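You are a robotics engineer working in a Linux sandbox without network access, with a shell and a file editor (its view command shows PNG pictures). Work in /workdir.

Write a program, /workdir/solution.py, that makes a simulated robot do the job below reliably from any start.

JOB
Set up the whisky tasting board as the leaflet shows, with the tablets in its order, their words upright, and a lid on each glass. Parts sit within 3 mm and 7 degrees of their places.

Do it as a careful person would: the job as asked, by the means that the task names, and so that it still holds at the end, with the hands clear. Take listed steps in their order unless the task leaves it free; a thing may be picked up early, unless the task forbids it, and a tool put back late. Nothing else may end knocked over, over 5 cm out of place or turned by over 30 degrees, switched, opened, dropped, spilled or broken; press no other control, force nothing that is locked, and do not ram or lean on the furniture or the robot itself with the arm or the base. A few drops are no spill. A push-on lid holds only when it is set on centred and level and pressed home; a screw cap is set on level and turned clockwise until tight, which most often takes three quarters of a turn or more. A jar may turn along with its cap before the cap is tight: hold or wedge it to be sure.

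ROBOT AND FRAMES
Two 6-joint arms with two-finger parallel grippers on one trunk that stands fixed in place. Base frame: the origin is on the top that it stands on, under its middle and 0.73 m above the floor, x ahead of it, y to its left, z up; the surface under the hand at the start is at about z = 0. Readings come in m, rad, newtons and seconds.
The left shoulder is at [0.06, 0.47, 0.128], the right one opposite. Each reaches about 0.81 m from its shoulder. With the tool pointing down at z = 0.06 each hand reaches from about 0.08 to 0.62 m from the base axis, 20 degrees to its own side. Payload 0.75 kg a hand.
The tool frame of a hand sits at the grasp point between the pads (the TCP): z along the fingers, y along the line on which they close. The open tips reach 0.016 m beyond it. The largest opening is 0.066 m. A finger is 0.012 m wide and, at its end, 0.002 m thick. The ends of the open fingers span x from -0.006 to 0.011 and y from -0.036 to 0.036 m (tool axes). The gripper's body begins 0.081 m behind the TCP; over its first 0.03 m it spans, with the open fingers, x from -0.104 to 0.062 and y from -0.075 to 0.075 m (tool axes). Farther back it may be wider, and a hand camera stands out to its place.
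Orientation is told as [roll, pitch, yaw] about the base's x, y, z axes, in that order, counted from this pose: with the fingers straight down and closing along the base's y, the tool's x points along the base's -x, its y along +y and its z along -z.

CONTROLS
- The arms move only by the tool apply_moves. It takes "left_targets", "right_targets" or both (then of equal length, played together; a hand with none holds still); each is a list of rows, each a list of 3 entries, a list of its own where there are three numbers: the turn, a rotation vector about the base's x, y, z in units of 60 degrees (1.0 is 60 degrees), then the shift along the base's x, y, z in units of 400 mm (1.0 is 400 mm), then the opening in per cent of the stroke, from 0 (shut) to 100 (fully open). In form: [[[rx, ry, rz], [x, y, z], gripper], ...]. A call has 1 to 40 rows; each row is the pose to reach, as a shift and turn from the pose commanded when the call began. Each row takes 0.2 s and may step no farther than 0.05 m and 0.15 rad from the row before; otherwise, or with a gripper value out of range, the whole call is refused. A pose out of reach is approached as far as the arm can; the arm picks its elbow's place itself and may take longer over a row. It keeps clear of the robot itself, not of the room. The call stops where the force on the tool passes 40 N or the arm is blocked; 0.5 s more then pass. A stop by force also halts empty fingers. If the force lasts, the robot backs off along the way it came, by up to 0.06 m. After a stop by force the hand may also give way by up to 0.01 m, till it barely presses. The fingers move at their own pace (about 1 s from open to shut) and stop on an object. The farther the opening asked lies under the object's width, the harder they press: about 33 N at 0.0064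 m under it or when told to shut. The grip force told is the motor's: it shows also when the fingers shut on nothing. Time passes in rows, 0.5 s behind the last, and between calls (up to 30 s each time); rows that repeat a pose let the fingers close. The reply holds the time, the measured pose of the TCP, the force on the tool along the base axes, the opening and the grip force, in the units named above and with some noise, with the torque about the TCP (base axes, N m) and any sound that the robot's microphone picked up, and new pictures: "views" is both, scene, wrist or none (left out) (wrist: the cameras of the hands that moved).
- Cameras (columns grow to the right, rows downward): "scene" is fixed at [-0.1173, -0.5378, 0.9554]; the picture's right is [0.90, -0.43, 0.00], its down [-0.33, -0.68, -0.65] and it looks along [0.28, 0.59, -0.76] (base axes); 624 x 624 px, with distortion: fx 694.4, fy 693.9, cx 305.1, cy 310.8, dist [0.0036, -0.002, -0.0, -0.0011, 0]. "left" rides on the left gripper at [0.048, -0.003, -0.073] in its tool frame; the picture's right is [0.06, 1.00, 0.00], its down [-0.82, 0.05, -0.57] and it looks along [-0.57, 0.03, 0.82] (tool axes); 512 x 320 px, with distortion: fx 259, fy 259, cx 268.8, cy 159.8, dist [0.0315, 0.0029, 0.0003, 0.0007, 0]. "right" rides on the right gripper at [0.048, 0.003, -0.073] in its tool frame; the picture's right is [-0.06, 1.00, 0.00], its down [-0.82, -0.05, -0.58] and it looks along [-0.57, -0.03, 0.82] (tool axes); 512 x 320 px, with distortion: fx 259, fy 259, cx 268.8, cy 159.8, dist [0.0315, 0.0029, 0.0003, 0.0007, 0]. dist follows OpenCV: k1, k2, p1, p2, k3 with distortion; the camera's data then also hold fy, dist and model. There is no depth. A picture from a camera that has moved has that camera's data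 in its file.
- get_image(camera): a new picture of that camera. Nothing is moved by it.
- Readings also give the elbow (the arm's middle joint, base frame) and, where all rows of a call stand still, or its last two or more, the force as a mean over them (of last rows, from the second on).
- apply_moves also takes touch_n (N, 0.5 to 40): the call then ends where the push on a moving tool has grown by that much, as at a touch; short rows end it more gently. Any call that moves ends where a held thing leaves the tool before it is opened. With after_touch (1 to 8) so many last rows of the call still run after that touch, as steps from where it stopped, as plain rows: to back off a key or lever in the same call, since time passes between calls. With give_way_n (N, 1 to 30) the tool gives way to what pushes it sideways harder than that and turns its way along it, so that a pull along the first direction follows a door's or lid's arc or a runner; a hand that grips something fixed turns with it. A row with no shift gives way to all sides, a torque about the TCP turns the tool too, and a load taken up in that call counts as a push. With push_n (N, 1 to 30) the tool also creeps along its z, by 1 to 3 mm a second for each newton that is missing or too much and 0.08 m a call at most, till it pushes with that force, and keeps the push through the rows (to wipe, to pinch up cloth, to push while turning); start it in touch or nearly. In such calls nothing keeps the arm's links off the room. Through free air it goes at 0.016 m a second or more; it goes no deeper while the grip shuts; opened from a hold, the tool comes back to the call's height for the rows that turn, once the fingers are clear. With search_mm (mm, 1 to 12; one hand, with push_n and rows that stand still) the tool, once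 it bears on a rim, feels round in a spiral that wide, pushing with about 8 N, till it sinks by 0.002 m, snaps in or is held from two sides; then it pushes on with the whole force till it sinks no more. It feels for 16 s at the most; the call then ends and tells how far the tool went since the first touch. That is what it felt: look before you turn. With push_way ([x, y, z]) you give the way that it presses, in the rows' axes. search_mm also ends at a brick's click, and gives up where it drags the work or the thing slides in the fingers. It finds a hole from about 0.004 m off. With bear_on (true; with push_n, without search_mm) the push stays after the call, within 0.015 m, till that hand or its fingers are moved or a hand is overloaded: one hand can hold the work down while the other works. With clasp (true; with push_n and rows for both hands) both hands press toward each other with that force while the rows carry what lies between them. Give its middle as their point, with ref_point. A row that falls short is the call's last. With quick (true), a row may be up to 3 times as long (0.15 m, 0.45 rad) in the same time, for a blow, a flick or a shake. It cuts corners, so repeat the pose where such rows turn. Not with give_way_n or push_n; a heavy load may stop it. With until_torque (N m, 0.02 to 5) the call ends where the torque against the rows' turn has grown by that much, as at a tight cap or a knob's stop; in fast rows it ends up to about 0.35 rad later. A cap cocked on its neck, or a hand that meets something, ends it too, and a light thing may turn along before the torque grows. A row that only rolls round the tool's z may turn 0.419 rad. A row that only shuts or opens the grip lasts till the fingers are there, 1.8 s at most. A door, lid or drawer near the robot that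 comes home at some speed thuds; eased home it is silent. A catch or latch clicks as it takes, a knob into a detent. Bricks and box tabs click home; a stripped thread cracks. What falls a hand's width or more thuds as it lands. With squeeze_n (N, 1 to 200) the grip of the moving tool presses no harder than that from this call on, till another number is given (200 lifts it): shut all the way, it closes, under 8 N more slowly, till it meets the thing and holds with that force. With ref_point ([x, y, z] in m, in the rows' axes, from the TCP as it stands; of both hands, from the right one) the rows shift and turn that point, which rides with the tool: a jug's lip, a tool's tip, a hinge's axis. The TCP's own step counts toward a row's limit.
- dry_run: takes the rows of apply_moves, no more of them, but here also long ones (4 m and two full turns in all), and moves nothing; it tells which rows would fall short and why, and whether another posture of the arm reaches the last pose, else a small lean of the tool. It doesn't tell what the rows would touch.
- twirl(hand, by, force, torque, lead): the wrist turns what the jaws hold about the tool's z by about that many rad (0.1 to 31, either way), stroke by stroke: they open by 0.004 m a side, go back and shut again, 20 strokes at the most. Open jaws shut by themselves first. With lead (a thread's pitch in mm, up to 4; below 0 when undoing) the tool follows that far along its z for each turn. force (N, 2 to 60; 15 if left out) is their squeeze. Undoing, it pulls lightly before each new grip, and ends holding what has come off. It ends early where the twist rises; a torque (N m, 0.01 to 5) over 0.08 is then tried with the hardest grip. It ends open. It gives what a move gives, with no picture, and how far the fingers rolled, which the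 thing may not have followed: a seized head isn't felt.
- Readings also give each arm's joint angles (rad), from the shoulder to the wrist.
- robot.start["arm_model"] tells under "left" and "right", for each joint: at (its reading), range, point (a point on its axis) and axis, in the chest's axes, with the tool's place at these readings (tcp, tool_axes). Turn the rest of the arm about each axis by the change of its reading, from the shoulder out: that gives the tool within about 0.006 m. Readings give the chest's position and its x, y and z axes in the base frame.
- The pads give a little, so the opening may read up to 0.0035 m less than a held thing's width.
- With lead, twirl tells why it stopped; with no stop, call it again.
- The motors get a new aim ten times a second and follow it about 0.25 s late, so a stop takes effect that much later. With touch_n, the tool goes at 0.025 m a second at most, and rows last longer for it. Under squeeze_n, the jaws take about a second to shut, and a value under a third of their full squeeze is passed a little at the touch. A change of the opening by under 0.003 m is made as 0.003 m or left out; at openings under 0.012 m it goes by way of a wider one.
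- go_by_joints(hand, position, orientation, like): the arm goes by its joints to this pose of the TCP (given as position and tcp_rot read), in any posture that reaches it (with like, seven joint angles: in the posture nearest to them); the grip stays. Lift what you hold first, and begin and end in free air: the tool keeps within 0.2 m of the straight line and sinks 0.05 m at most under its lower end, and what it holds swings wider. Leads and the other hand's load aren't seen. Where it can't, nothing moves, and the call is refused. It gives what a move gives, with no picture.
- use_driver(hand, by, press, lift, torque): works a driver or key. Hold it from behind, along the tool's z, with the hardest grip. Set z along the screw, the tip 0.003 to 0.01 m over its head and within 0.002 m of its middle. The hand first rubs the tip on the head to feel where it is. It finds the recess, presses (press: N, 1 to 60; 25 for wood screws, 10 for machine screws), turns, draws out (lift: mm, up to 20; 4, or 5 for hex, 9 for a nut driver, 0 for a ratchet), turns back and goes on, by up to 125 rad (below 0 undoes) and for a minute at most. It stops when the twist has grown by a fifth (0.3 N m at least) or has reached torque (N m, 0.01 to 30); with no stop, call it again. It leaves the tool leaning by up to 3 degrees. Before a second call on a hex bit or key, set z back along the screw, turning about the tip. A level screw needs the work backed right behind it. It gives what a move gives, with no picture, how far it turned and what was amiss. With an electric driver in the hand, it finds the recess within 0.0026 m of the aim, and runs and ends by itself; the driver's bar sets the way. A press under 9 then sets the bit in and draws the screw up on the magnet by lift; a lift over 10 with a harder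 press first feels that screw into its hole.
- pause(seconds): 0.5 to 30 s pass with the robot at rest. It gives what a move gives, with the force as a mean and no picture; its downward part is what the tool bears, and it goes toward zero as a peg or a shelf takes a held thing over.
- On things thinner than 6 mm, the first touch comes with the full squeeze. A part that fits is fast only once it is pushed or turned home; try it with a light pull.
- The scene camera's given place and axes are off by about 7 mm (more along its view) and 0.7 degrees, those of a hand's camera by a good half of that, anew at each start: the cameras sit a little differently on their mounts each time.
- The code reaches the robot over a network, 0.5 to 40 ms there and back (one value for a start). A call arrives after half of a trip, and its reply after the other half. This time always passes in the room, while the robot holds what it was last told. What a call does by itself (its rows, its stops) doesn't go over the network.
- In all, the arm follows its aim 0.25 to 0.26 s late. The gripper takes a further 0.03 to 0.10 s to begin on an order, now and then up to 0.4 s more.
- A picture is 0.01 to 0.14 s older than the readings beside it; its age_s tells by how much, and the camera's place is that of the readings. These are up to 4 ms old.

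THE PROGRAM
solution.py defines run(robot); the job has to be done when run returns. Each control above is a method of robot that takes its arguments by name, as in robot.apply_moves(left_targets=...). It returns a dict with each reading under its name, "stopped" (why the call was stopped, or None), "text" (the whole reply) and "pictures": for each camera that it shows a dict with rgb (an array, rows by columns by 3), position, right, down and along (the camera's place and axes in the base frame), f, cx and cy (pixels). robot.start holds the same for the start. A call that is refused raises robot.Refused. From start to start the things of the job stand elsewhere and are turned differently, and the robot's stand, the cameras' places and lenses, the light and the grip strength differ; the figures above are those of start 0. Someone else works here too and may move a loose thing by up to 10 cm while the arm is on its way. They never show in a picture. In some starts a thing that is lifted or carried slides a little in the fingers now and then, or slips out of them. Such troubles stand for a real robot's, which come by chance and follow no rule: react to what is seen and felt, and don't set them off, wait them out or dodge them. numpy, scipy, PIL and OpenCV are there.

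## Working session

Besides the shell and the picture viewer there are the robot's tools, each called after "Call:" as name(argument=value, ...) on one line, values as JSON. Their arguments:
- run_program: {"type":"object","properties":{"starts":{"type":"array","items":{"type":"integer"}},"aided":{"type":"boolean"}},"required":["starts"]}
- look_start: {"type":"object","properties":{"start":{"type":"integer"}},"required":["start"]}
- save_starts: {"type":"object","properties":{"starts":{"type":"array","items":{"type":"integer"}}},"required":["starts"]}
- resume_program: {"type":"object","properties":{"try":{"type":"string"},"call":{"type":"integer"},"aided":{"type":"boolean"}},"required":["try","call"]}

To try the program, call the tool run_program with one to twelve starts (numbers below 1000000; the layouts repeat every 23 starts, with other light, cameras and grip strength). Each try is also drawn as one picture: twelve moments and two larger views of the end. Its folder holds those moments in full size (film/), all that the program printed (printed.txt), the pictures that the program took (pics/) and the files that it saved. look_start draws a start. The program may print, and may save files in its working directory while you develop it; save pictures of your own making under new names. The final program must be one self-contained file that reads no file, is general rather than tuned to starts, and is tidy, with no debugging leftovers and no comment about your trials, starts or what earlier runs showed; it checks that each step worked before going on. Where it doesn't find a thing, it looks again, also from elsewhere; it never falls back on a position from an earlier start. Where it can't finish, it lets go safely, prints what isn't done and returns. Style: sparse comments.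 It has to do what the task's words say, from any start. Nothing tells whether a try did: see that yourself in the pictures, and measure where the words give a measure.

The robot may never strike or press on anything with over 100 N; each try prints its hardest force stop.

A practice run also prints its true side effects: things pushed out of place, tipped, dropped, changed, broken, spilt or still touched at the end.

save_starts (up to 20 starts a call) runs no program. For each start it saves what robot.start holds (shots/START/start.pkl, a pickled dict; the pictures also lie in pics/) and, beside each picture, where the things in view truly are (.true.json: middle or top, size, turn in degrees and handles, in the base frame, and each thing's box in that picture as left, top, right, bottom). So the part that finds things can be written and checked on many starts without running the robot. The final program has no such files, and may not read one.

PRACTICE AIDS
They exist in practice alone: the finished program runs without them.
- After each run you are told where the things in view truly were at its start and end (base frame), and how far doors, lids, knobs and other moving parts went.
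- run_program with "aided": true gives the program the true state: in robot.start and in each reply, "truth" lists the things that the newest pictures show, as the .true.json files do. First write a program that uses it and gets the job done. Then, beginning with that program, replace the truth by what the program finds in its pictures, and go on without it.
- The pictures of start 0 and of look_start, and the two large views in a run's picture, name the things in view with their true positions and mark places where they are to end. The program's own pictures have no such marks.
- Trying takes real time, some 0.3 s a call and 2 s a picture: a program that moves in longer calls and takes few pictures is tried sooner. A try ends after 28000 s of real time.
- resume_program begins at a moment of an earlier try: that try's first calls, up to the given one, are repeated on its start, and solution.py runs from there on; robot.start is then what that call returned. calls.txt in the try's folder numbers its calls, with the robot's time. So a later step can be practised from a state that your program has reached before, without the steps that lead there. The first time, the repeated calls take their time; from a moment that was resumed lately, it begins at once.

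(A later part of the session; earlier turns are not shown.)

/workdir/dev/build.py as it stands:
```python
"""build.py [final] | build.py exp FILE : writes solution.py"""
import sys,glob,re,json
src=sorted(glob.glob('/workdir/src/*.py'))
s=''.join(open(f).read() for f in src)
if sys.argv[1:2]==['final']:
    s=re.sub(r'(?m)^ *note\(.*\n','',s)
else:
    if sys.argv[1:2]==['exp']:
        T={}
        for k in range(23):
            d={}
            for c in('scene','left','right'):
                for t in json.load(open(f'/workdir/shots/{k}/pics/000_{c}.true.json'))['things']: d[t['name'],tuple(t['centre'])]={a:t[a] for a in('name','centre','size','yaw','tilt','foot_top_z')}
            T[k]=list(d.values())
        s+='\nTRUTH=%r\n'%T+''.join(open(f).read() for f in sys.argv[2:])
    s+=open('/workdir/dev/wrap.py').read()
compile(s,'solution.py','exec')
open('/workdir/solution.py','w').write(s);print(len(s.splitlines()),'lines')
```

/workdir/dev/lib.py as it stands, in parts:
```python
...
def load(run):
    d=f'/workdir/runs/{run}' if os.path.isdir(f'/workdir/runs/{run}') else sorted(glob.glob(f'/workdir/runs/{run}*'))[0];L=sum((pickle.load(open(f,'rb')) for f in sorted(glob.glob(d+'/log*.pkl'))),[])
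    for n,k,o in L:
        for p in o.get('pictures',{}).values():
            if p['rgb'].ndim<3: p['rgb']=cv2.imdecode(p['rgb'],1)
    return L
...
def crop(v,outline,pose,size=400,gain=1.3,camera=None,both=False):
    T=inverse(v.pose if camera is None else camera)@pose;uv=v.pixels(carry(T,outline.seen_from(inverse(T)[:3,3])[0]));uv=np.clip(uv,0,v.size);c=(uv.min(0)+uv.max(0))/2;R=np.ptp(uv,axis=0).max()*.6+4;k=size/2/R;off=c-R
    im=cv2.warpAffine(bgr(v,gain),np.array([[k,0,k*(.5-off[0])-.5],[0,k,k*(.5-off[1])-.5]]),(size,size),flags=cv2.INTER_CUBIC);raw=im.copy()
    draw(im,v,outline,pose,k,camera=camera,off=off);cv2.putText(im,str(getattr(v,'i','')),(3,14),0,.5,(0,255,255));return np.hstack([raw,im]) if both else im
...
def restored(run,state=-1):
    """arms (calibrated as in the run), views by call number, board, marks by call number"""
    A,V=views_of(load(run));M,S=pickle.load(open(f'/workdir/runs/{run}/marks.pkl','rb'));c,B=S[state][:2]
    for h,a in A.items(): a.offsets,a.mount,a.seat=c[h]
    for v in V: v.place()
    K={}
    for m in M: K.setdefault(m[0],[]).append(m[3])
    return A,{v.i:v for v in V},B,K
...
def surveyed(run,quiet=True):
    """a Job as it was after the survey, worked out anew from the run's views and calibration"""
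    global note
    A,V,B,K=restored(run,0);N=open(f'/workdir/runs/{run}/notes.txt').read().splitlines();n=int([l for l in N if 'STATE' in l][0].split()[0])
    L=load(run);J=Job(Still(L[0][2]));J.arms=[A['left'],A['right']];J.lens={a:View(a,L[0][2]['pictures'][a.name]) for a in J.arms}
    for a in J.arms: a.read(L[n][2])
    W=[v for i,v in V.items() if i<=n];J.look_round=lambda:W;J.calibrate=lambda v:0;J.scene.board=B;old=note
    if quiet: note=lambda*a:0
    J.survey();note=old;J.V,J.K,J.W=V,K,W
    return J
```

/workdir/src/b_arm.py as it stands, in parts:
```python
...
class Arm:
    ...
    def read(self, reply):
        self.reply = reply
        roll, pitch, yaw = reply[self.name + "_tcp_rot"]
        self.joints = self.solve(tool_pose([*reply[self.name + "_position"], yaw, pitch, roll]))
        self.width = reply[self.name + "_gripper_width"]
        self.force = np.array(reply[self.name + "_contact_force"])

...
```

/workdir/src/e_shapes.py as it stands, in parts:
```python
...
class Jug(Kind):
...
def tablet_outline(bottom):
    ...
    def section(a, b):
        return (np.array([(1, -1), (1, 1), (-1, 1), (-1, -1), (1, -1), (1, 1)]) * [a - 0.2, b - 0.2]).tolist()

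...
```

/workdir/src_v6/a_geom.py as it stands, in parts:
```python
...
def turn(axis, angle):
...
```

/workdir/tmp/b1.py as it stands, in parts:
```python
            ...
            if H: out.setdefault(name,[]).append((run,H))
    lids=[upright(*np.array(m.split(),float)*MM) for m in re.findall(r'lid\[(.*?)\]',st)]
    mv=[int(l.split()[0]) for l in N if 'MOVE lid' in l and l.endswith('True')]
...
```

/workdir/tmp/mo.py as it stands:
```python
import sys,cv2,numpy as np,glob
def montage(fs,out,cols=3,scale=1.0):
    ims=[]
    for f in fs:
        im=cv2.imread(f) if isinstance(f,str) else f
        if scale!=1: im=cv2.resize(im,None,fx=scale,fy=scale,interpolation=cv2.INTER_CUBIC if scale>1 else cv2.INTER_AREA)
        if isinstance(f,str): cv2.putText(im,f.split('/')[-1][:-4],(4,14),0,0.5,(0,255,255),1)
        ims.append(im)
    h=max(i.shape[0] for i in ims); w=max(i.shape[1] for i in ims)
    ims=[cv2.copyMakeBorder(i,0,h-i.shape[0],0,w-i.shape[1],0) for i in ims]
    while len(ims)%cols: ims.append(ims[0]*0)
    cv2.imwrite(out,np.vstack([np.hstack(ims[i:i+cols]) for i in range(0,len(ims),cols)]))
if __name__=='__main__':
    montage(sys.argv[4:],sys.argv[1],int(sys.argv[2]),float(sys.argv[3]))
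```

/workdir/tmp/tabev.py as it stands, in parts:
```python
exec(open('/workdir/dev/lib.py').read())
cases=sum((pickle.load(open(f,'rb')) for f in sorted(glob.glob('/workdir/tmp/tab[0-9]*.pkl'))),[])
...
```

```bash
cd /workdir && sed -i 's/\[a - 0.2, b - 0.2\]/[a - 0.35, b - 0.35]/' src/e_shapes.py && rm tmp/tab[0-9]*.pkl && cat > tmp/bias.py <<'E'
exec(open('/workdir/dev/lib.py').read())
import re
R={}
for d in sorted(glob.glob('/workdir/runs/0*')):
    run=os.path.basename(d)
    if int(run[:3])<int(sys.argv[1]) or not glob.glob(d+'/log*.pkl') or not os.path.exists(d+'/marks.pkl'): continue
    N=open(d+'/notes.txt').read().splitlines()
    try: L=sum((pickle.load(open(f,'rb')) for f in sorted(glob.glob(d+'/log*.pkl'))),[])
    except Exception: continue
    cur=None
    for l in N:
        w=l.split()
        if len(w)<3 or not w[0].isdigit(): continue
        i=int(w[0]);vec=lambda:np.array(re.search(r'\[(.*?)\]',l).group(1).split(),float)
        if w[1]=='MOVE': cur=dict(run=run,i=i,kind='tablet' if w[3]=='tablet' else w[2],arm='left' if ' left ' in l else 'right',n=0,pitch=float(w[w.index('pitch')+2])) if w[-1]=='True' else None
        if not cur: continue
        if w[1]=='TROUBLE': cur=None
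        elif w[1]=='DOWN':
            cur['n']+=1;yaw=L[i][2][cur['arm']+'_tcp_rot'][2];cur['R']=turn(2,yaw).T;cur['down']=cur['R']@vec()[3:];cur['left']=float(w[2])
        elif w[1]=='PLACED': cur['placed']=cur['R']@vec()[3:];cur['yaw']=vec()[2];R.setdefault(cur['kind'],[]).append(cur);cur=None
for k,C in R.items():
    print(k,len(C),'descents',Counter(c['n'] for c in C))
    for name,sel in(('p<-15',lambda p:p<-15),('p~0',lambda p:abs(p)<=15),('p>15',lambda p:p>15)):
        S=[c for c in C if sel(c['pitch'])]
        if S: print('  ',name,len(S),'missed',sum(c['n']>1 for c in S),'down',np.mean([c['down'] for c in S],0),np.std([c['down'] for c in S],0),'placed',np.mean([c['placed'] for c in S],0),np.std([c['placed'] for c in S],0),'yaw',np.std([c['yaw'] for c in S]).round(1))
E
python3 tmp/bias.py 17
```

```text
tablet 140 descents Counter({1: 138, 5: 1, 2: 1})
   p<-15 1 missed 0 down [-0.49  0.71  0.1 ] [0. 0. 0.] placed [-0.49  0.81  0.1 ] [0. 0. 0.] yaw 0.0
   p~0 135 missed 1 down [ 0.44 -0.15 -0.98] [0.6  0.5  0.75] placed [ 0.19 -0.11 -0.88] [0.52 0.45 0.62] yaw 0.4
   p>15 4 missed 1 down [-0.93  0.13  1.25] [0.64 0.33 3.61] placed [-1.05  1.05  1.7 ] [0.86 0.65 3.18] yaw 0.4
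glass 131 descents Counter({1: 126, 2: 4, 3: 1})
   p<-15 3 missed 2 down [ 0.34 -0.42  1.13] [0.37 0.55 0.29] placed [ 1.7  -0.4  -0.63] [1.3  0.66 0.33] yaw 0.2
   p~0 119 missed 3 down [0.14 0.11 0.33] [0.62 0.59 0.44] placed [ 0.17  0.17 -0.96] [0.74 0.79 0.29] yaw 0.2
   p>15 9 missed 0 down [ 0.36 -0.09  0.5 ] [0.42 0.45 1.06] placed [-0.01  0.05 -0.94] [0.87 0.56 0.18] yaw 0.2
lid 82 descents Counter({1: 79, 2: 2, 3: 1})
   p<-15 3 missed 0 down [0.54 0.02 0.23] [1.33 0.03 0.26] placed [-0.19  0.55  1.13] [0.85 0.53 0.21] yaw 0.4
   p~0 74 missed 2 down [-0.21  0.06  0.91] [0.81 0.67 0.64] placed [-0.26 -0.07  0.63] [0.84 0.67 0.52] yaw 0.3
   p>15 5 missed 1 down [-0.38  0.18  0.7 ] [0.42 0.18 0.4 ] placed [-0.65 -0.08  0.1 ] [0.52 0.16 0.54] yaw 0.3
jug 27 descents Counter({1: 27})
   p<-15 6 missed 0 down [ 0.5  -0.16  1.85] [0.73 0.78 0.28] placed [ 0.29 -0.28  1.85] [0.6  0.79 0.21] yaw 0.9
   p~0 21 missed 0 down [-0.02  0.07  1.75] [0.75 0.63 0.57] placed [-0.28  0.08  1.79] [0.94 0.72 0.27] yaw 0.9
```

```bash
cd /workdir && python3 dev/build.py && cat tmp/drop.py && python3 -c "
for s in (300,302,304,306,307,309,310,311,315,316,318,321): print(s,s%23,end='; ')"
```

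```text
2166 lines

# ---- practice only: drop the carried thing once
import os as _os
_drng=np.random.default_rng(int.from_bytes(_os.urandom(4),'big'))
class _Dropper:
    def __init__(s,arm): s.arm,s.r=arm,arm.robot;s.Refused=s.r.Refused
    def __getattr__(s,n): return getattr(s.r,n)
    def apply_moves(s,**k):
        a=s.arm;rows=k[a.name+'_targets'];a.robot=s.r
        i=int(_drng.integers(min(3,len(rows)-1),len(rows)))
        g=min(100,100*(a.width+5*MM)/FULL_OPENING)
        rows=[[r[0],r[1],g if j>=i else r[2]] for j,r in enumerate(rows[:i+2])]
        o=s.r.apply_moves(**{a.name+'_targets':rows})
        s.r.pause(seconds=1.5)
        o=dict(s.r.apply_moves(**{a.name+'_targets':[[[0,0,0],[0,0,0],0]]}));o['stopped']='injected drop row %d'%i
        t=s.r.get_image(camera='scene').get('truth',[])
        s.job.lost=[x for x in t if x['tilt']>8 and 'leaflet' not in x['name']]
        note('DROPPED',s.job.held.thing.name,'at',(a.pose@s.job.held.thing.grip)[:3,3]/MM,[(x['name'],x['centre'],x['yaw'],x['tilt']) for x in s.job.lost])
        return o
_go0=Hands.go
def _go(self,arm,state,load=None,without=()):
    if load is not None and self.held:
        th=self.held.thing;n=self.__dict__.setdefault('ndrop',Counter())
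        if n[th.kind.name]<DROPS.get(th.kind.name,0) and tilt_of(th.pose)<.2 and not self.__dict__.get('just'):
            n[th.kind.name]+=1;self.just=SPACED;arm.anchor();arm.robot=_Dropper(arm);arm.robot.job=self
    return _go0(self,arm,state,load,without)
Hands.go=_go
_settle0=Lookout.settle
def _settle(self,*a,**k):
    self.just=False;return _settle0(self,*a,**k)
Lookout.settle=_settle
_la0=Lookout.look_again
def _la(self,spot):
    for x in self.__dict__.get('lost',[]) if SKIP else []:
        kind={'lid':Lid,'jug':Jug,'tablet':Tablet,'glass':Glass}[x['name'].split()[-1]];key=(x['name'],tuple(np.round(x['centre'],2)))
        gone=self.__dict__.setdefault('gone',set())
        if key in gone or kind.name not in SKIP: continue
        gone.add(key)
        ps=[p for p in self.scene.open_places() if p.kind is kind and (kind is not Tablet or p.tint==x['name'].split()[0])]
        if ps: self.scene.places.remove(ps[0]);self.scene.fixed.append(Solid(upright(*x['centre'][:2]),0,.05 if kind in(Jug,Glass) else .03,.035))
    return _la0(self,spot)
Lookout.look_again=_la
_fill0=Job.fill
class _Done(Exception): pass
def _fill(self,place):
    if place.kind.name in globals().get('STOP',()): raise Trouble('x') if 0 else _Done()
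    return _fill0(self,place)
Job.fill=_fill
_work0=Job.work
def _work(self):
    with suppress(_Done): _work0(self)
Job.work=_work
300 1; 302 3; 304 5; 306 7; 307 8; 309 10; 310 11; 311 12; 315 16; 316 17; 318 19; 321 22; 
```

Call:
run_program(starts=[300,302,304,306,307,309,310,311,316,318,321])

```text
start 300: the program ran to its end; ended at 694 s after 461 calls; force stops 0; side effects: none; picture: runs/028_start300/film.png
truly, at the start (base frame, m): tasting board middle [0.368, 0.138, 0.012], turned -80.0 degrees; nosing glass middle [0.301, 0.393, 0.063], turned -37.0 degrees; nosing lid middle [0.231, 0.093, 0.013], turned -97.0 degrees; yellow tablet middle [0.213, 0.27, 0.027], turned -90.0 degrees; nosing glass middle [0.466, 0.427, 0.063], turned -158.0 degrees; nosing lid middle [0.141, 0.133, 0.013], turned 126.0 degrees; red tablet middle [0.213, 0.2, 0.027], turned -90.0 degrees; nosing glass middle [0.412, -0.113, 0.063], turned 133.0 degrees; nosing lid middle [0.171, 0.018, 0.013], turned 20.0 degrees; blue tablet middle [0.213, 0.34, 0.027], turned -90.0 degrees; little jug middle [0.23, -0.088, 0.034], turned 79.0 degrees; perished seal middle [0.408, -0.49, 0.004], turned 90.0 degrees; optic top middle [0.408, -0.41, 0.01], turned 90.0 degrees; sight glass middle [0.408, -0.33, 0.026], turned 90.0 degrees; new seal middle [0.278, -0.49, 0.004], turned 90.0 degrees; optic leaflet middle [0.577, -0.37, 0.133], turned -90.0 degrees
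truly, at the end (base frame, m): tasting board middle [0.369, 0.138, 0.012], turned -80.0 degrees; nosing glass middle [0.392, 0.107, 0.077], turned -42.0 degrees; nosing lid middle [0.391, 0.108, 0.145], turned -102.0 degrees; yellow tablet middle [0.308, 0.255, 0.031], turned -80.0 degrees; nosing glass middle [0.379, 0.187, 0.077], turned -164.0 degrees; nosing lid middle [0.366, 0.264, 0.145], turned 122.0 degrees; red tablet middle [0.322, 0.175, 0.031], turned -80.0 degrees; nosing glass middle [0.366, 0.265, 0.077], turned 129.0 degrees; nosing lid middle [0.38, 0.186, 0.145], turned 14.0 degrees; blue tablet middle [0.335, 0.096, 0.031], turned -80.0 degrees; little jug middle [0.391, 0.008, 0.048], turned -81.0 degrees; optic top middle [0.408, -0.41, 0.01], turned 90.0 degrees; sight glass middle [0.408, -0.33, 0.026], turned 90.0 degrees; new seal middle [0.278, -0.49, 0.004], turned 90.0 degrees; perished seal middle [0.408, -0.49, 0.004], turned 90.0 degrees; optic leaflet middle [0.577, -0.37, 0.133], turned -90.0 degrees

start 302: the program ran to its end; ended at 628 s after 432 calls; force stops 0; side effects: none; picture: runs/028_start302/film.png
truly, at the start (base frame, m): tasting board middle [0.37, 0.177, 0.012], turned -89.0 degrees; nosing glass middle [0.096, 0.194, 0.063], turned 102.0 degrees; nosing lid middle [0.245, 0.089, 0.013], turned 88.0 degrees; yellow tablet middle [0.213, 0.27, 0.027], turned -90.0 degrees; nosing glass middle [0.486, 0.428, 0.063], turned -5.0 degrees; nosing lid middle [0.06, 0.097, 0.013], turned 44.0 degrees; red tablet middle [0.213, 0.2, 0.027], turned -90.0 degrees; nosing glass middle [0.223, -0.007, 0.063], turned 84.0 degrees; nosing lid middle [0.116, -0.074, 0.013], turned 170.0 degrees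; blue tablet middle [0.213, 0.34, 0.027], turned -90.0 degrees; little jug middle [0.143, 0.105, 0.034], turned 80.0 degrees; scrap tray middle [0.278, -0.235, 0.011], turned -90.0 degrees; tasting board leaflet middle [0.574, 0.14, 0.133], turned -90.0 degrees; corked nut middle [0.408, -0.26, 0.021], turned 90.0 degrees; sight glass middle [0.408, -0.33, 0.026], turned 90.0 degrees
truly, at the end (base frame, m): tasting board middle [0.37, 0.177, 0.012], turned -89.0 degrees; nosing glass middle [0.386, 0.302, 0.077], turned 103.0 degrees; nosing lid middle [0.388, 0.143, 0.145], turned 89.0 degrees; yellow tablet middle [0.327, 0.301, 0.031], turned -89.0 degrees; nosing glass middle [0.388, 0.143, 0.077], turned -4.0 degrees; nosing lid middle [0.388, 0.223, 0.145], turned 44.0 degrees; red tablet middle [0.329, 0.221, 0.031], turned -88.0 degrees; nosing glass middle [0.387, 0.223, 0.077], turned 85.0 degrees; nosing lid middle [0.387, 0.302, 0.145], turned 171.0 degrees; blue tablet middle [0.331, 0.141, 0.031], turned -89.0 degrees; little jug middle [0.372, 0.045, 0.048], turned -89.0 degrees; optic top middle [0.408, -0.41, 0.01], turned 90.0 degrees; sight glass middle [0.408, -0.33, 0.026], turned 90.0 degrees; new seal middle [0.278, -0.49, 0.004], turned 90.0 degrees; perished seal middle [0.408, -0.49, 0.004], turned 90.0 degrees; optic leaflet middle [0.577, -0.37, 0.133], turned -90.0 degrees

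start 304: the program ran to its end; ended at 777 s after 507 calls; force stops 0; side effects: none; picture: runs/028_start304/film.png
truly, at the start (base frame, m): tasting board middle [0.446, 0.225, 0.012], turned -95.0 degrees; nosing glass middle [0.116, 0.338, 0.063], turned -98.0 degrees; nosing lid middle [0.298, 0.019, 0.013], turned 59.0 degrees; yellow tablet middle [0.263, 0.32, 0.027], turned -90.0 degrees; nosing glass middle [0.297, 0.133, 0.063], turned -51.0 degrees; nosing lid middle [0.349, -0.068, 0.013], turned 73.0 degrees; red tablet middle [0.263, 0.25, 0.027], turned -90.0 degrees; nosing glass middle [0.43, -0.119, 0.063], turned 73.0 degrees; nosing lid middle [0.465, -0.008, 0.013], turned -150.0 degrees; blue tablet middle [0.263, 0.39, 0.027], turned -90.0 degrees; little jug middle [0.106, 0.108, 0.034], turned -158.0 degrees; scrap tray middle [0.328, -0.185, 0.011], turned -90.0 degrees; tasting board leaflet middle [0.627, 0.21, 0.133], turned -90.0 degrees; corked nut middle [0.458, -0.21, 0.021], turned 90.0 degrees; sight glass middle [0.458, -0.28, 0.026], turned 90.0 degrees
truly, at the end (base frame, m): tasting board middle [0.446, 0.225, 0.012], turned -95.0 degrees; nosing glass middle [0.468, 0.267, 0.077], turned -13.0 degrees; nosing lid middle [0.461, 0.189, 0.145], turned 55.0 degrees; yellow tablet middle [0.416, 0.353, 0.031], turned -95.0 degrees; nosing glass middle [0.461, 0.19, 0.077], turned -56.0 degrees; nosing lid middle [0.468, 0.268, 0.145], turned 63.0 degrees; red tablet middle [0.409, 0.272, 0.031], turned -94.0 degrees; nosing glass middle [0.474, 0.349, 0.077], turned 68.0 degrees; nosing lid middle [0.473, 0.349, 0.145], turned -139.0 degrees; blue tablet middle [0.403, 0.194, 0.031], turned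 -94.0 degrees; little jug middle [0.436, 0.091, 0.048], turned -95.0 degrees; new seal middle [0.328, -0.44, 0.004], turned 90.0 degrees; perished seal middle [0.458, -0.44, 0.004], turned 90.0 degrees; optic top middle [0.458, -0.36, 0.01], turned 90.0 degrees; sight glass middle [0.458, -0.28, 0.026], turned 90.0 degrees; optic leaflet middle [0.627, -0.32, 0.133], turned -90.0 degrees

start 306: the program ran to its end; ended at 755 s after 507 calls; force stops 0; side effects: none; picture: runs/028_start306/film.png
truly, at the start (base frame, m): tasting board middle [0.374, 0.216, 0.012], turned -86.0 degrees; nosing glass middle [0.326, 0.461, 0.063], turned -33.0 degrees; nosing lid middle [0.211, 0.128, 0.013], turned -159.0 degrees; yellow tablet middle [0.213, 0.32, 0.027], turned -90.0 degrees; nosing glass middle [0.487, 0.445, 0.063], turned 63.0 degrees; nosing lid middle [0.257, -0.002, 0.013], turned -122.0 degrees; red tablet middle [0.213, 0.25, 0.027], turned -90.0 degrees; nosing glass middle [0.364, -0.014, 0.063], turned -17.0 degrees; nosing lid middle [0.428, -0.143, 0.013], turned -159.0 degrees; blue tablet middle [0.213, 0.39, 0.027], turned -90.0 degrees; little jug middle [0.131, 0.033, 0.034], turned -149.0 degrees; perished seal middle [0.408, -0.44, 0.004], turned 90.0 degrees; optic top middle [0.408, -0.36, 0.01], turned 90.0 degrees; new seal middle [0.278, -0.44, 0.004], turned 90.0 degrees; optic leaflet middle [0.577, -0.32, 0.133], turned -90.0 degrees; sight glass middle [0.408, -0.28, 0.026], turned 90.0 degrees
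truly, at the end (base frame, m): tasting board middle [0.374, 0.215, 0.012], turned -86.0 degrees; nosing glass middle [0.389, 0.262, 0.077], turned -45.0 degrees; nosing lid middle [0.394, 0.182, 0.145], turned -157.0 degrees; yellow tablet middle [0.326, 0.338, 0.031], turned -86.0 degrees; nosing glass middle [0.394, 0.182, 0.077], turned 71.0 degrees; nosing lid middle [0.39, 0.261, 0.145], turned -119.0 degrees; red tablet middle [0.332, 0.257, 0.031], turned -86.0 degrees; nosing glass middle [0.384, 0.341, 0.077], turned -68.0 degrees; nosing lid middle [0.385, 0.341, 0.145], turned -145.0 degrees; blue tablet middle [0.337, 0.178, 0.031], turned -86.0 degrees; little jug middle [0.384, 0.083, 0.048], turned -84.0 degrees; new seal middle [0.278, -0.44, 0.004], turned 90.0 degrees; perished seal middle [0.408, -0.44, 0.004], turned 90.0 degrees; optic top middle [0.408, -0.36, 0.01], turned 90.0 degrees; sight glass middle [0.408, -0.28, 0.026], turned 90.0 degrees; optic leaflet middle [0.577, -0.32, 0.133], turned -90.0 degrees
Looking again, since carrying was stopped: stopped in row 8 (left hand): the held thing left the tool; the commanded pose is now the measured one.

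start 307: the program ran to its end; ended at 751 s after 499 calls; force stops 0; side effects: none; picture: runs/028_start307/film.png
truly, at the start (base frame, m): tasting board middle [0.402, 0.234, 0.012], turned -91.0 degrees; nosing glass middle [0.389, 0.53, 0.063], turned 76.0 degrees; nosing lid middle [0.124, 0.221, 0.013], turned 126.0 degrees; yellow tablet middle [0.263, 0.32, 0.027], turned -90.0 degrees; nosing glass middle [0.306, 0.484, 0.063], turned 173.0 degrees; nosing lid middle [0.421, -0.152, 0.013], turned 0.0 degrees; red tablet middle [0.263, 0.25, 0.027], turned -90.0 degrees; nosing glass middle [0.516, -0.03, 0.063], turned 104.0 degrees; nosing lid middle [0.328, -0.013, 0.013], turned 112.0 degrees; blue tablet middle [0.263, 0.39, 0.027], turned -90.0 degrees; little jug middle [0.273, 0.084, 0.034], turned -148.0 degrees; perished seal middle [0.458, -0.44, 0.004], turned 90.0 degrees; new seal middle [0.328, -0.44, 0.004], turned 90.0 degrees; optic top middle [0.458, -0.36, 0.01], turned 90.0 degrees; sight glass middle [0.458, -0.28, 0.026], turned 90.0 degrees; optic leaflet middle [0.627, -0.32, 0.133], turned -90.0 degrees
truly, at the end (base frame, m): tasting board middle [0.402, 0.234, 0.012], turned -91.0 degrees; nosing glass middle [0.421, 0.279, 0.077], turned 74.0 degrees; nosing lid middle [0.418, 0.199, 0.145], turned 125.0 degrees; yellow tablet middle [0.364, 0.359, 0.031], turned -91.0 degrees; nosing glass middle [0.418, 0.199, 0.077], turned 172.0 degrees; nosing lid middle [0.42, 0.359, 0.145], turned 14.0 degrees; red tablet middle [0.362, 0.279, 0.031], turned -91.0 degrees; nosing glass middle [0.42, 0.359, 0.077], turned 125.0 degrees; nosing lid middle [0.422, 0.279, 0.145], turned 111.0 degrees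; blue tablet middle [0.362, 0.199, 0.031], turned -91.0 degrees; little jug middle [0.402, 0.1, 0.048], turned -89.0 degrees; new seal middle [0.328, -0.44, 0.004], turned 90.0 degrees; perished seal middle [0.458, -0.44, 0.004], turned 90.0 degrees; optic top middle [0.458, -0.36, 0.01], turned 90.0 degrees; sight glass middle [0.458, -0.28, 0.026], turned 90.0 degrees; optic leaflet middle [0.627, -0.32, 0.133], turned -90.0 degrees

start 309: the program ran to its end; ended at 753 s after 485 calls; force stops 0; side effects: none; picture: runs/028_start309/film.png
truly, at the start (base frame, m): tasting board middle [0.41, 0.158, 0.012], turned -94.0 degrees; nosing glass middle [0.2, 0.31, 0.063], turned -53.0 degrees; nosing lid middle [0.218, 0.011, 0.013], turned 37.0 degrees; yellow tablet middle [0.263, 0.27, 0.027], turned -90.0 degrees; nosing glass middle [0.459, 0.412, 0.063], turned -155.0 degrees; nosing lid middle [0.168, 0.169, 0.013], turned 4.0 degrees; red tablet middle [0.263, 0.2, 0.027], turned -90.0 degrees; nosing glass middle [0.436, -0.07, 0.063], turned -69.0 degrees; nosing lid middle [0.107, -0.039, 0.013], turned -102.0 degrees; blue tablet middle [0.263, 0.34, 0.027], turned -90.0 degrees; little jug middle [0.289, -0.126, 0.034], turned -1.0 degrees; scrap tray middle [0.328, -0.235, 0.011], turned -90.0 degrees; tasting board leaflet middle [0.607, 0.107, 0.133], turned -90.0 degrees; corked nut middle [0.458, -0.26, 0.021], turned 90.0 degrees; sight glass middle [0.458, -0.33, 0.026], turned 90.0 degrees; optic top middle [0.458, -0.41, 0.01], turned 90.0 degrees
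truly, at the end (base frame, m): tasting board middle [0.409, 0.158, 0.012], turned -94.0 degrees; nosing glass middle [0.43, 0.203, 0.077], turned -86.0 degrees; nosing lid middle [0.424, 0.123, 0.145], turned 33.0 degrees; yellow tablet middle [0.377, 0.286, 0.031], turned -94.0 degrees; nosing glass middle [0.424, 0.122, 0.077], turned -158.0 degrees; nosing lid middle [0.43, 0.203, 0.145], turned 0.0 degrees; red tablet middle [0.372, 0.205, 0.031], turned -94.0 degrees; nosing glass middle [0.435, 0.282, 0.077], turned -57.0 degrees; nosing lid middle [0.435, 0.282, 0.145], turned -105.0 degrees; blue tablet middle [0.367, 0.127, 0.031], turned -94.0 degrees; little jug middle [0.401, 0.025, 0.048], turned -92.0 degrees; new seal middle [0.328, -0.49, 0.004], turned 90.0 degrees; optic top middle [0.458, -0.41, 0.01], turned 90.0 degrees; sight glass middle [0.458, -0.33, 0.026], turned 90.0 degrees; perished seal middle [0.458, -0.49, 0.004], turned 90.0 degrees; scrap tray middle [0.328, -0.235, 0.011], turned -90.0 degrees

start 310: the program ran to its end; ended at 719 s after 475 calls; force stops 0; side effects: none; picture: runs/028_start310/film.png
truly, at the start (base frame, m): tasting board middle [0.36, 0.113, 0.012], turned -89.0 degrees; nosing glass middle [0.365, 0.364, 0.063], turned -62.0 degrees; nosing lid middle [0.053, 0.26, 0.013], turned 124.0 degrees; yellow tablet middle [0.213, 0.27, 0.027], turned -90.0 degrees; nosing glass middle [0.376, 0.489, 0.063], turned 169.0 degrees; nosing lid middle [0.246, 0.11, 0.013], turned 163.0 degrees; red tablet middle [0.213, 0.2, 0.027], turned -90.0 degrees; nosing glass middle [0.494, -0.112, 0.063], turned -176.0 degrees; nosing lid middle [0.126, 0.039, 0.013], turned 95.0 degrees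; blue tablet middle [0.213, 0.34, 0.027], turned -90.0 degrees; little jug middle [0.2, -0.057, 0.034], turned -21.0 degrees; perished seal middle [0.408, -0.49, 0.004], turned 90.0 degrees; optic top middle [0.408, -0.41, 0.01], turned 90.0 degrees; sight glass middle [0.408, -0.33, 0.026], turned 90.0 degrees; new seal middle [0.278, -0.49, 0.004], turned 90.0 degrees; optic leaflet middle [0.577, -0.37, 0.133], turned -90.0 degrees
truly, at the end (base frame, m): tasting board middle [0.361, 0.112, 0.012], turned -89.0 degrees; nosing glass middle [0.379, 0.077, 0.077], turned -61.0 degrees; nosing lid middle [0.376, 0.239, 0.145], turned 124.0 degrees; yellow tablet middle [0.318, 0.237, 0.031], turned -89.0 degrees; nosing glass middle [0.378, 0.159, 0.077], turned 170.0 degrees; nosing lid middle [0.379, 0.077, 0.145], turned 164.0 degrees; red tablet middle [0.32, 0.157, 0.031], turned -89.0 degrees; nosing glass middle [0.377, 0.238, 0.077], turned -156.0 degrees; nosing lid middle [0.378, 0.159, 0.145], turned 102.0 degrees; blue tablet middle [0.322, 0.076, 0.031], turned -89.0 degrees; little jug middle [0.363, -0.021, 0.048], turned -90.0 degrees; optic top middle [0.408, -0.41, 0.01], turned 90.0 degrees; sight glass middle [0.408, -0.33, 0.026], turned 90.0 degrees; new seal middle [0.278, -0.49, 0.004], turned 90.0 degrees; perished seal middle [0.408, -0.49, 0.004], turned 90.0 degrees; optic leaflet middle [0.577, -0.37, 0.133], turned -90.0 degrees

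start 311: the program ran to its end; ended at 678 s after 447 calls; force stops 0; side effects: none; picture: runs/028_start311/film.png
truly, at the start (base frame, m): tasting board middle [0.416, 0.213, 0.012], turned -93.0 degrees; nosing glass middle [0.509, 0.483, 0.063], turned -1.0 degrees; nosing lid middle [0.25, 0.172, 0.013], turned 146.0 degrees; yellow tablet middle [0.263, 0.32, 0.027], turned -90.0 degrees; nosing glass middle [0.36, 0.477, 0.063], turned 150.0 degrees; nosing lid middle [0.123, 0.08, 0.013], turned -164.0 degrees; red tablet middle [0.263, 0.25, 0.027], turned -90.0 degrees; nosing glass middle [0.445, -0.095, 0.063], turned 89.0 degrees; nosing lid middle [0.166, 0.274, 0.013], turned 140.0 degrees; blue tablet middle [0.263, 0.39, 0.027], turned -90.0 degrees; little jug middle [0.335, -0.019, 0.034], turned 5.0 degrees; perished seal middle [0.458, -0.44, 0.004], turned 90.0 degrees; new seal middle [0.328, -0.44, 0.004], turned 90.0 degrees; optic top middle [0.458, -0.36, 0.01], turned 90.0 degrees; sight glass middle [0.458, -0.28, 0.026], turned 90.0 degrees; optic leaflet middle [0.627, -0.32, 0.133], turned -90.0 degrees
truly, at the end (base frame, m): tasting board middle [0.416, 0.213, 0.012], turned -93.0 degrees; nosing glass middle [0.435, 0.257, 0.077], turned -2.0 degrees; nosing lid middle [0.435, 0.258, 0.145], turned 145.0 degrees; yellow tablet middle [0.382, 0.34, 0.031], turned -93.0 degrees; nosing glass middle [0.431, 0.177, 0.077], turned 148.0 degrees; nosing lid middle [0.431, 0.178, 0.145], turned -166.0 degrees; red tablet middle [0.379, 0.259, 0.031], turned -93.0 degrees; nosing glass middle [0.439, 0.338, 0.077], turned 88.0 degrees; nosing lid middle [0.439, 0.337, 0.145], turned 139.0 degrees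; blue tablet middle [0.375, 0.18, 0.031], turned -93.0 degrees; little jug middle [0.411, 0.08, 0.048], turned -88.0 degrees; new seal middle [0.328, -0.44, 0.004], turned 90.0 degrees; perished seal middle [0.458, -0.44, 0.004], turned 90.0 degrees; optic top middle [0.458, -0.36, 0.01], turned 90.0 degrees; sight glass middle [0.458, -0.28, 0.026], turned 90.0 degrees; optic leaflet middle [0.627, -0.32, 0.133], turned -90.0 degrees

start 316: the program ran to its end; ended at 791 s after 538 calls; force stops 0; side effects: none; picture: runs/028_start316/film.png
truly, at the start (base frame, m): tasting board middle [0.369, 0.168, 0.012], turned -77.0 degrees; nosing glass middle [0.453, 0.451, 0.063], turned 151.0 degrees; nosing lid middle [0.097, 0.163, 0.013], turned 153.0 degrees; yellow tablet middle [0.213, 0.27, 0.027], turned -90.0 degrees; nosing glass middle [0.276, 0.443, 0.063], turned -74.0 degrees; nosing lid middle [0.141, -0.108, 0.013], turned -108.0 degrees; red tablet middle [0.213, 0.2, 0.027], turned -90.0 degrees; nosing glass middle [0.333, -0.089, 0.063], turned -56.0 degrees; nosing lid middle [0.117, 0.028, 0.013], turned -151.0 degrees; blue tablet middle [0.213, 0.34, 0.027], turned -90.0 degrees; little jug middle [0.405, -0.177, 0.034], turned -13.0 degrees; scrap tray middle [0.278, -0.235, 0.011], turned -90.0 degrees; tasting board leaflet middle [0.577, 0.16, 0.133], turned -90.0 degrees; corked nut middle [0.408, -0.26, 0.021], turned 90.0 degrees; sight glass middle [0.408, -0.33, 0.026], turned 90.0 degrees
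truly, at the end (base frame, m): tasting board middle [0.37, 0.168, 0.012], turned -77.0 degrees; nosing glass middle [0.377, 0.217, 0.077], turned 150.0 degrees; nosing lid middle [0.377, 0.217, 0.145], turned 152.0 degrees; yellow tablet middle [0.302, 0.281, 0.031], turned -77.0 degrees; nosing glass middle [0.394, 0.138, 0.077], turned -76.0 degrees; nosing lid middle [0.359, 0.293, 0.145], turned -110.0 degrees; red tablet middle [0.32, 0.203, 0.031], turned -77.0 degrees; nosing glass middle [0.359, 0.293, 0.077], turned -57.0 degrees; nosing lid middle [0.394, 0.138, 0.145], turned -152.0 degrees; blue tablet middle [0.339, 0.124, 0.031], turned -77.0 degrees; little jug middle [0.401, 0.038, 0.048], turned -76.0 degrees; optic top middle [0.408, -0.41, 0.01], turned 90.0 degrees; sight glass middle [0.408, -0.33, 0.026], turned 90.0 degrees; new seal middle [0.278, -0.49, 0.004], turned 90.0 degrees; perished seal middle [0.408, -0.49, 0.004], turned 90.0 degrees; optic leaflet middle [0.577, -0.37, 0.133], turned -90.0 degrees
Looking again, since there is no room to set the jug down.

start 318: the program ran to its end; ended at 708 s after 498 calls; force stops 0; side effects: none; picture: runs/028_start318/film.png
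truly, at the start (base frame, m): tasting board middle [0.383, 0.159, 0.012], turned -83.0 degrees; nosing glass middle [0.337, 0.403, 0.063], turned -118.0 degrees; nosing lid middle [0.142, 0.056, 0.013], turned 131.0 degrees; yellow tablet middle [0.213, 0.27, 0.027], turned -90.0 degrees; nosing glass middle [0.438, 0.487, 0.063], turned 37.0 degrees; nosing lid middle [0.232, 0.009, 0.013], turned 70.0 degrees; red tablet middle [0.213, 0.2, 0.027], turned -90.0 degrees; nosing glass middle [0.233, 0.108, 0.063], turned -12.0 degrees; nosing lid middle [0.35, -0.108, 0.013], turned -98.0 degrees; blue tablet middle [0.213, 0.34, 0.027], turned -90.0 degrees; little jug middle [0.153, -0.085, 0.034], turned -132.0 degrees; scrap tray middle [0.278, -0.235, 0.011], turned -90.0 degrees; corked nut middle [0.408, -0.26, 0.021], turned 90.0 degrees; tasting board leaflet middle [0.577, 0.16, 0.133], turned -90.0 degrees; sight glass middle [0.408, -0.33, 0.026], turned 90.0 degrees
truly, at the end (base frame, m): tasting board middle [0.383, 0.158, 0.012], turned -84.0 degrees; nosing glass middle [0.396, 0.206, 0.077], turned -126.0 degrees; nosing lid middle [0.396, 0.206, 0.145], turned 139.0 degrees; yellow tablet middle [0.33, 0.277, 0.031], turned -84.0 degrees; nosing glass middle [0.386, 0.285, 0.077], turned 29.0 degrees; nosing lid middle [0.404, 0.127, 0.145], turned 78.0 degrees; red tablet middle [0.339, 0.198, 0.031], turned -84.0 degrees; nosing glass middle [0.405, 0.126, 0.077], turned -5.0 degrees; nosing lid middle [0.386, 0.286, 0.145], turned -89.0 degrees; blue tablet middle [0.347, 0.119, 0.031], turned -84.0 degrees; little jug middle [0.399, 0.025, 0.048], turned -82.0 degrees; optic top middle [0.408, -0.41, 0.01], turned 90.0 degrees; new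 seal middle [0.278, -0.49, 0.004], turned 90.0 degrees; sight glass middle [0.408, -0.33, 0.026], turned 90.0 degrees; perished seal middle [0.408, -0.49, 0.004], turned 90.0 degrees; optic leaflet middle [0.577, -0.37, 0.133], turned -90.0 degrees

start 321: the program ran to its end; ended at 709 s after 494 calls; force stops 0; side effects: none; picture: runs/028_start321/film.png
truly, at the start (base frame, m): tasting board middle [0.323, 0.168, 0.012], turned -89.0 degrees; nosing glass middle [0.355, 0.497, 0.063], turned -53.0 degrees; nosing lid middle [0.057, 0.307, 0.013], turned -120.0 degrees; yellow tablet middle [0.163, 0.27, 0.027], turned -90.0 degrees; nosing glass middle [0.281, 0.394, 0.063], turned -89.0 degrees; nosing lid middle [0.164, 0.069, 0.013], turned -45.0 degrees; red tablet middle [0.163, 0.2, 0.027], turned -90.0 degrees; nosing glass middle [0.421, -0.066, 0.063], turned 53.0 degrees; nosing lid middle [0.128, -0.053, 0.013], turned 35.0 degrees; blue tablet middle [0.163, 0.34, 0.027], turned -90.0 degrees; little jug middle [0.292, -0.1, 0.034], turned -76.0 degrees; optic leaflet middle [0.527, -0.37, 0.133], turned -90.0 degrees; optic top middle [0.358, -0.41, 0.01], turned 90.0 degrees; perished seal middle [0.358, -0.49, 0.004], turned 90.0 degrees; sight glass middle [0.358, -0.33, 0.026], turned 90.0 degrees; corked nut middle [0.358, -0.26, 0.021], turned 90.0 degrees
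truly, at the end (base frame, m): tasting board middle [0.323, 0.168, 0.012], turned -89.0 degrees; nosing glass middle [0.341, 0.214, 0.077], turned -51.0 degrees; nosing lid middle [0.339, 0.294, 0.145], turned -119.0 degrees; yellow tablet middle [0.282, 0.292, 0.031], turned -89.0 degrees; nosing glass middle [0.342, 0.134, 0.077], turned -88.0 degrees; nosing lid middle [0.342, 0.133, 0.145], turned -44.0 degrees; red tablet middle [0.283, 0.212, 0.031], turned -89.0 degrees; nosing glass middle [0.339, 0.295, 0.077], turned 50.0 degrees; nosing lid middle [0.341, 0.214, 0.145], turned 37.0 degrees; blue tablet middle [0.284, 0.132, 0.031], turned -89.0 degrees; little jug middle [0.325, 0.034, 0.048], turned -89.0 degrees; optic top middle [0.358, -0.41, 0.01], turned 90.0 degrees; sight glass middle [0.358, -0.33, 0.026], turned 90.0 degrees; optic leaflet middle [0.527, -0.37, 0.133], turned -90.0 degrees; perished seal middle [0.358, -0.49, 0.004], turned 90.0 degrees; corked nut middle [0.358, -0.26, 0.021], turned 90.0 degrees
```

```bash
cd /workdir && python3 dev/sum.py 028 | cut -c1-330; for r in 028_start311 025_start109; do grep -E "jug|DOWN|released" runs/$r/notes.txt | tail -15 | sed 's/  */ /g' | cut -c1-120; done
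```

```text
028_start300 76:yel v1 110:red v0 151:blu v1 190:gla v1 225:gla v0 255:gla~R v1 286:gla v-2 323:lid v1 354:lid v1 382:lid v1 413:jugR v1
028_start302 75:yel v-0 109:red v-0 141:blu v0 182:gla v0 223:gla v0 261:gla v0 292:lid v1 324:lid v1 357:lid v1 386:jug v2
028_start304 76:yel v0 116:red v0 152:blu v1 190:gla v0 228:gla v0 267:gla~R v0 297:gla v0 328:lid <342 slid 0deg 4mm s0.91> v1 361:lid~R v1 387:lid v1 420:lid <433 slid 1deg 6mm s0.86> v-0 452:jug v1
028_start306 76:yel v1 112:red v0 146:blu v0 181:gla v-0 220:gla v1 252:gla 
   [265 STOPPED left stopped in row 8 (left hand): the held thing left the tool; the commanded pose is now the measured one []] 
   [265 TROUBLE carrying was stopped: stopped in row 8 (left hand): the held thing left the tool; the commanded pose is now the measured one] 
   [265 let go 6.00] <282 refit 2mm s0.05> 282:gla v0 320:lid v1 351:lid v1 388:lid~R v0 419:lid v-2 455:jug v2
028_start307 76:yel v1 111:red v-1 143:blu v1 178:gla v-0 210:gla v0 250:gla~R <253 refit 7mm s0.59> v2 287:gla v-0 317:lid v1 351:lid v1 384:lid~R v1 413:lid v1 446:jug v2
028_start309 77:yel v0 110:red v0 147:blu v1 185:gla <192 refit 1mm s0.59> v0 219:gla v-0 258:gla~R v1 285:gla v0 324:lid v1 350:lid v0 379:lid v1 412:jug~R v1 441:jug v1
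028_start310 76:yel v1 110:red v0 144:blu v-0 188:gla v-1 226:gla v1 260:gla~R v1 287:gla v0 320:lid v1 355:lid v1 392:lid v0 425:jugR v1
028_start311 75:yel v1 113:red v-0 145:blu v0 177:gla v0 211:gla <218 refit 0mm s0.59> v-0 244:gla~R v0 273:gla <285 slid 3deg 5mm s0.85> v-1 309:lid v0 338:lid v1 366:lid v0 400:jug v1
028_start316 76:yel <90 slid 1deg 5mm s1.00> v1 111:red v-1 145:blu v-1 184:gla v0 227:gla v0 259:gla v1 291:lid v1 327:lid v0 359:lid v0 394:jugR <426 slid 9deg 2mm s0.82> v4 
   [427 TROUBLE there is no room to set the jug down] v0 459:jug~R v0 486:jug v2
028_start318 76:yel v0 110:red v1 146:blu v-0 190:gla v0 230:gla v0 276:gla v0 309:lid v1 348:lid v0 383:lid~R v1 410:lid v1 443:jug v2
028_start321 76:yel v-1 113:red v0 146:blu v0 183:gla v-0 217:gla v0 255:gla <266 refit 2mm s0.55> v10 v10 <328 slid 3deg 4mm s0.51> v9 v1 350:lid v0 381:lid v1 413:lid v0 445:jugR v1
397 DOWN 0.50 1.78 [ 0.8 0.6 -0.2 0.2 0.4 0.8] [ 3.2 -0.8 1.7]
398 released [-0.1 0.1 -0. -0.3 -0.1 -0.1]
400 MOVE jug left 1.50 pitch 0.00 0.14 from [315.45 -20.51 1.81] to [401.47 90.85 14. ] True
402 refit jug [0.85, 0.84] 121 [ 0.2 -0.1 -0.6 0.4 0.1 0. ] 
406 refit jug [0.8, 0.81] 108 [-0. 0.1 -0.1 -0.3 0.1 0.1] 
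409 in hand jug 0.78 94 [-0. 0.1 -1.4 -0.3 0.4 -0. ] 47.30 
411 in hand jug 0.74 93 [ 0.1 -0.2 0.8 0.1 -0. -0.8] 46.60 
414 in hand jug 0.77 94 [ 0.1 0.1 1.6 -0.1 0.1 -0. ] 46.60 
431 in hand jug 0.73 95 [ 0.3 0.4 0.4 -0.2 0.1 0.1] 46.60 
431 DOWN 1.17 1.77 [-0.1 -0. 0.3 0.1 0.5 1.4] [-0.1 1.2 1.4]
432 released [ 0.2 0.4 -0. -1.5 0.6 0.1]
434 refit jug [0.82, 0.83] 122 [0.1 0. 3.3 0.1 0. 0.2] 
434 PLACED jug [-0. -0. 3.6 0.1 0.2 1.8]
446 refit jug [0.87, 0.87] 433 [-0.1 -0.2 4.2 0.4 0.1 2.4] 
446 PLACED jug [-0.1 -0.2 4.2 0.4 0.1 2.4]
382 DOWN -0.30 1.65 [-0.3 -0. 0.2 0.2 0.7 -0.1] [ 3.6 -0.5 4.3]
383 released [ 0.1 0. 0. -0.1 0.2 -0.1]
385 MOVE jug right 2.39 pitch -20.00 -20.34 from [ 391.29 -171.07 1.71] to [391.68 52.8 14. ] True
387 refit jug [0.8, 0.8] 124 [ 0.3 0.4 1. -0.7 -0. 0.1] 
395 refit jug [0.78, 0.8] 115 [ 0.2 0.2 -3.4 0.2 -0.1 0.4] 
398 in hand jug 0.80 104 [ 0.1 0.1 -0.6 0. -0.1 0.1] 47.50 
400 in hand jug 0.87 104 [-0.1 0.1 -0. -0.2 -0. -0.1] 47.50 
410 in hand jug 0.83 104 [ 0.1 -0. -0.1 -0. -0. 0.1] 47.50 
430 in hand jug 0.87 104 [ 0.2 -0.2 -0.6 0.1 0.6 -0.1] 47.50 
430 DOWN 1.54 3.38 [ 0.5 -0.2 -0.7 0.8 0.7 1.5] [0.1 0.1 1.7]
431 released [-0.1 0. 0.1 0.2 -0.4 -0.1]
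433 refit jug [0.87, 0.85] 124 [-0.3 -0.1 -0.1 -0.1 -0.3 0.3] 
433 PLACED jug [ 0.3 -0.2 -0.8 0.9 0.1 1.9]
446 refit jug [0.88, 0.88] 358 [-0.1 -0.3 4.2 1.1 -0.1 2.4] 
446 PLACED jug [-0.1 -0.3 4.2 1.1 -0.1 2.4]
```

```bash
cd /workdir && cat > tmp/j.py <<'E'
exec(open('/workdir/dev/lib.py').read())
I=[]
for run,cs in(('028_start311',(402,406,414)),('025_start109',(387,395,410))):
    A,V,B,K=restored(run,0)
    I+=[crop(V[c],Jug.outline,K[c][0],500,1.0) for c in cs]
montage(I,'/workdir/tmp/a.png',3)
E
python3 tmp/j.py
```

```text
(no output)
```

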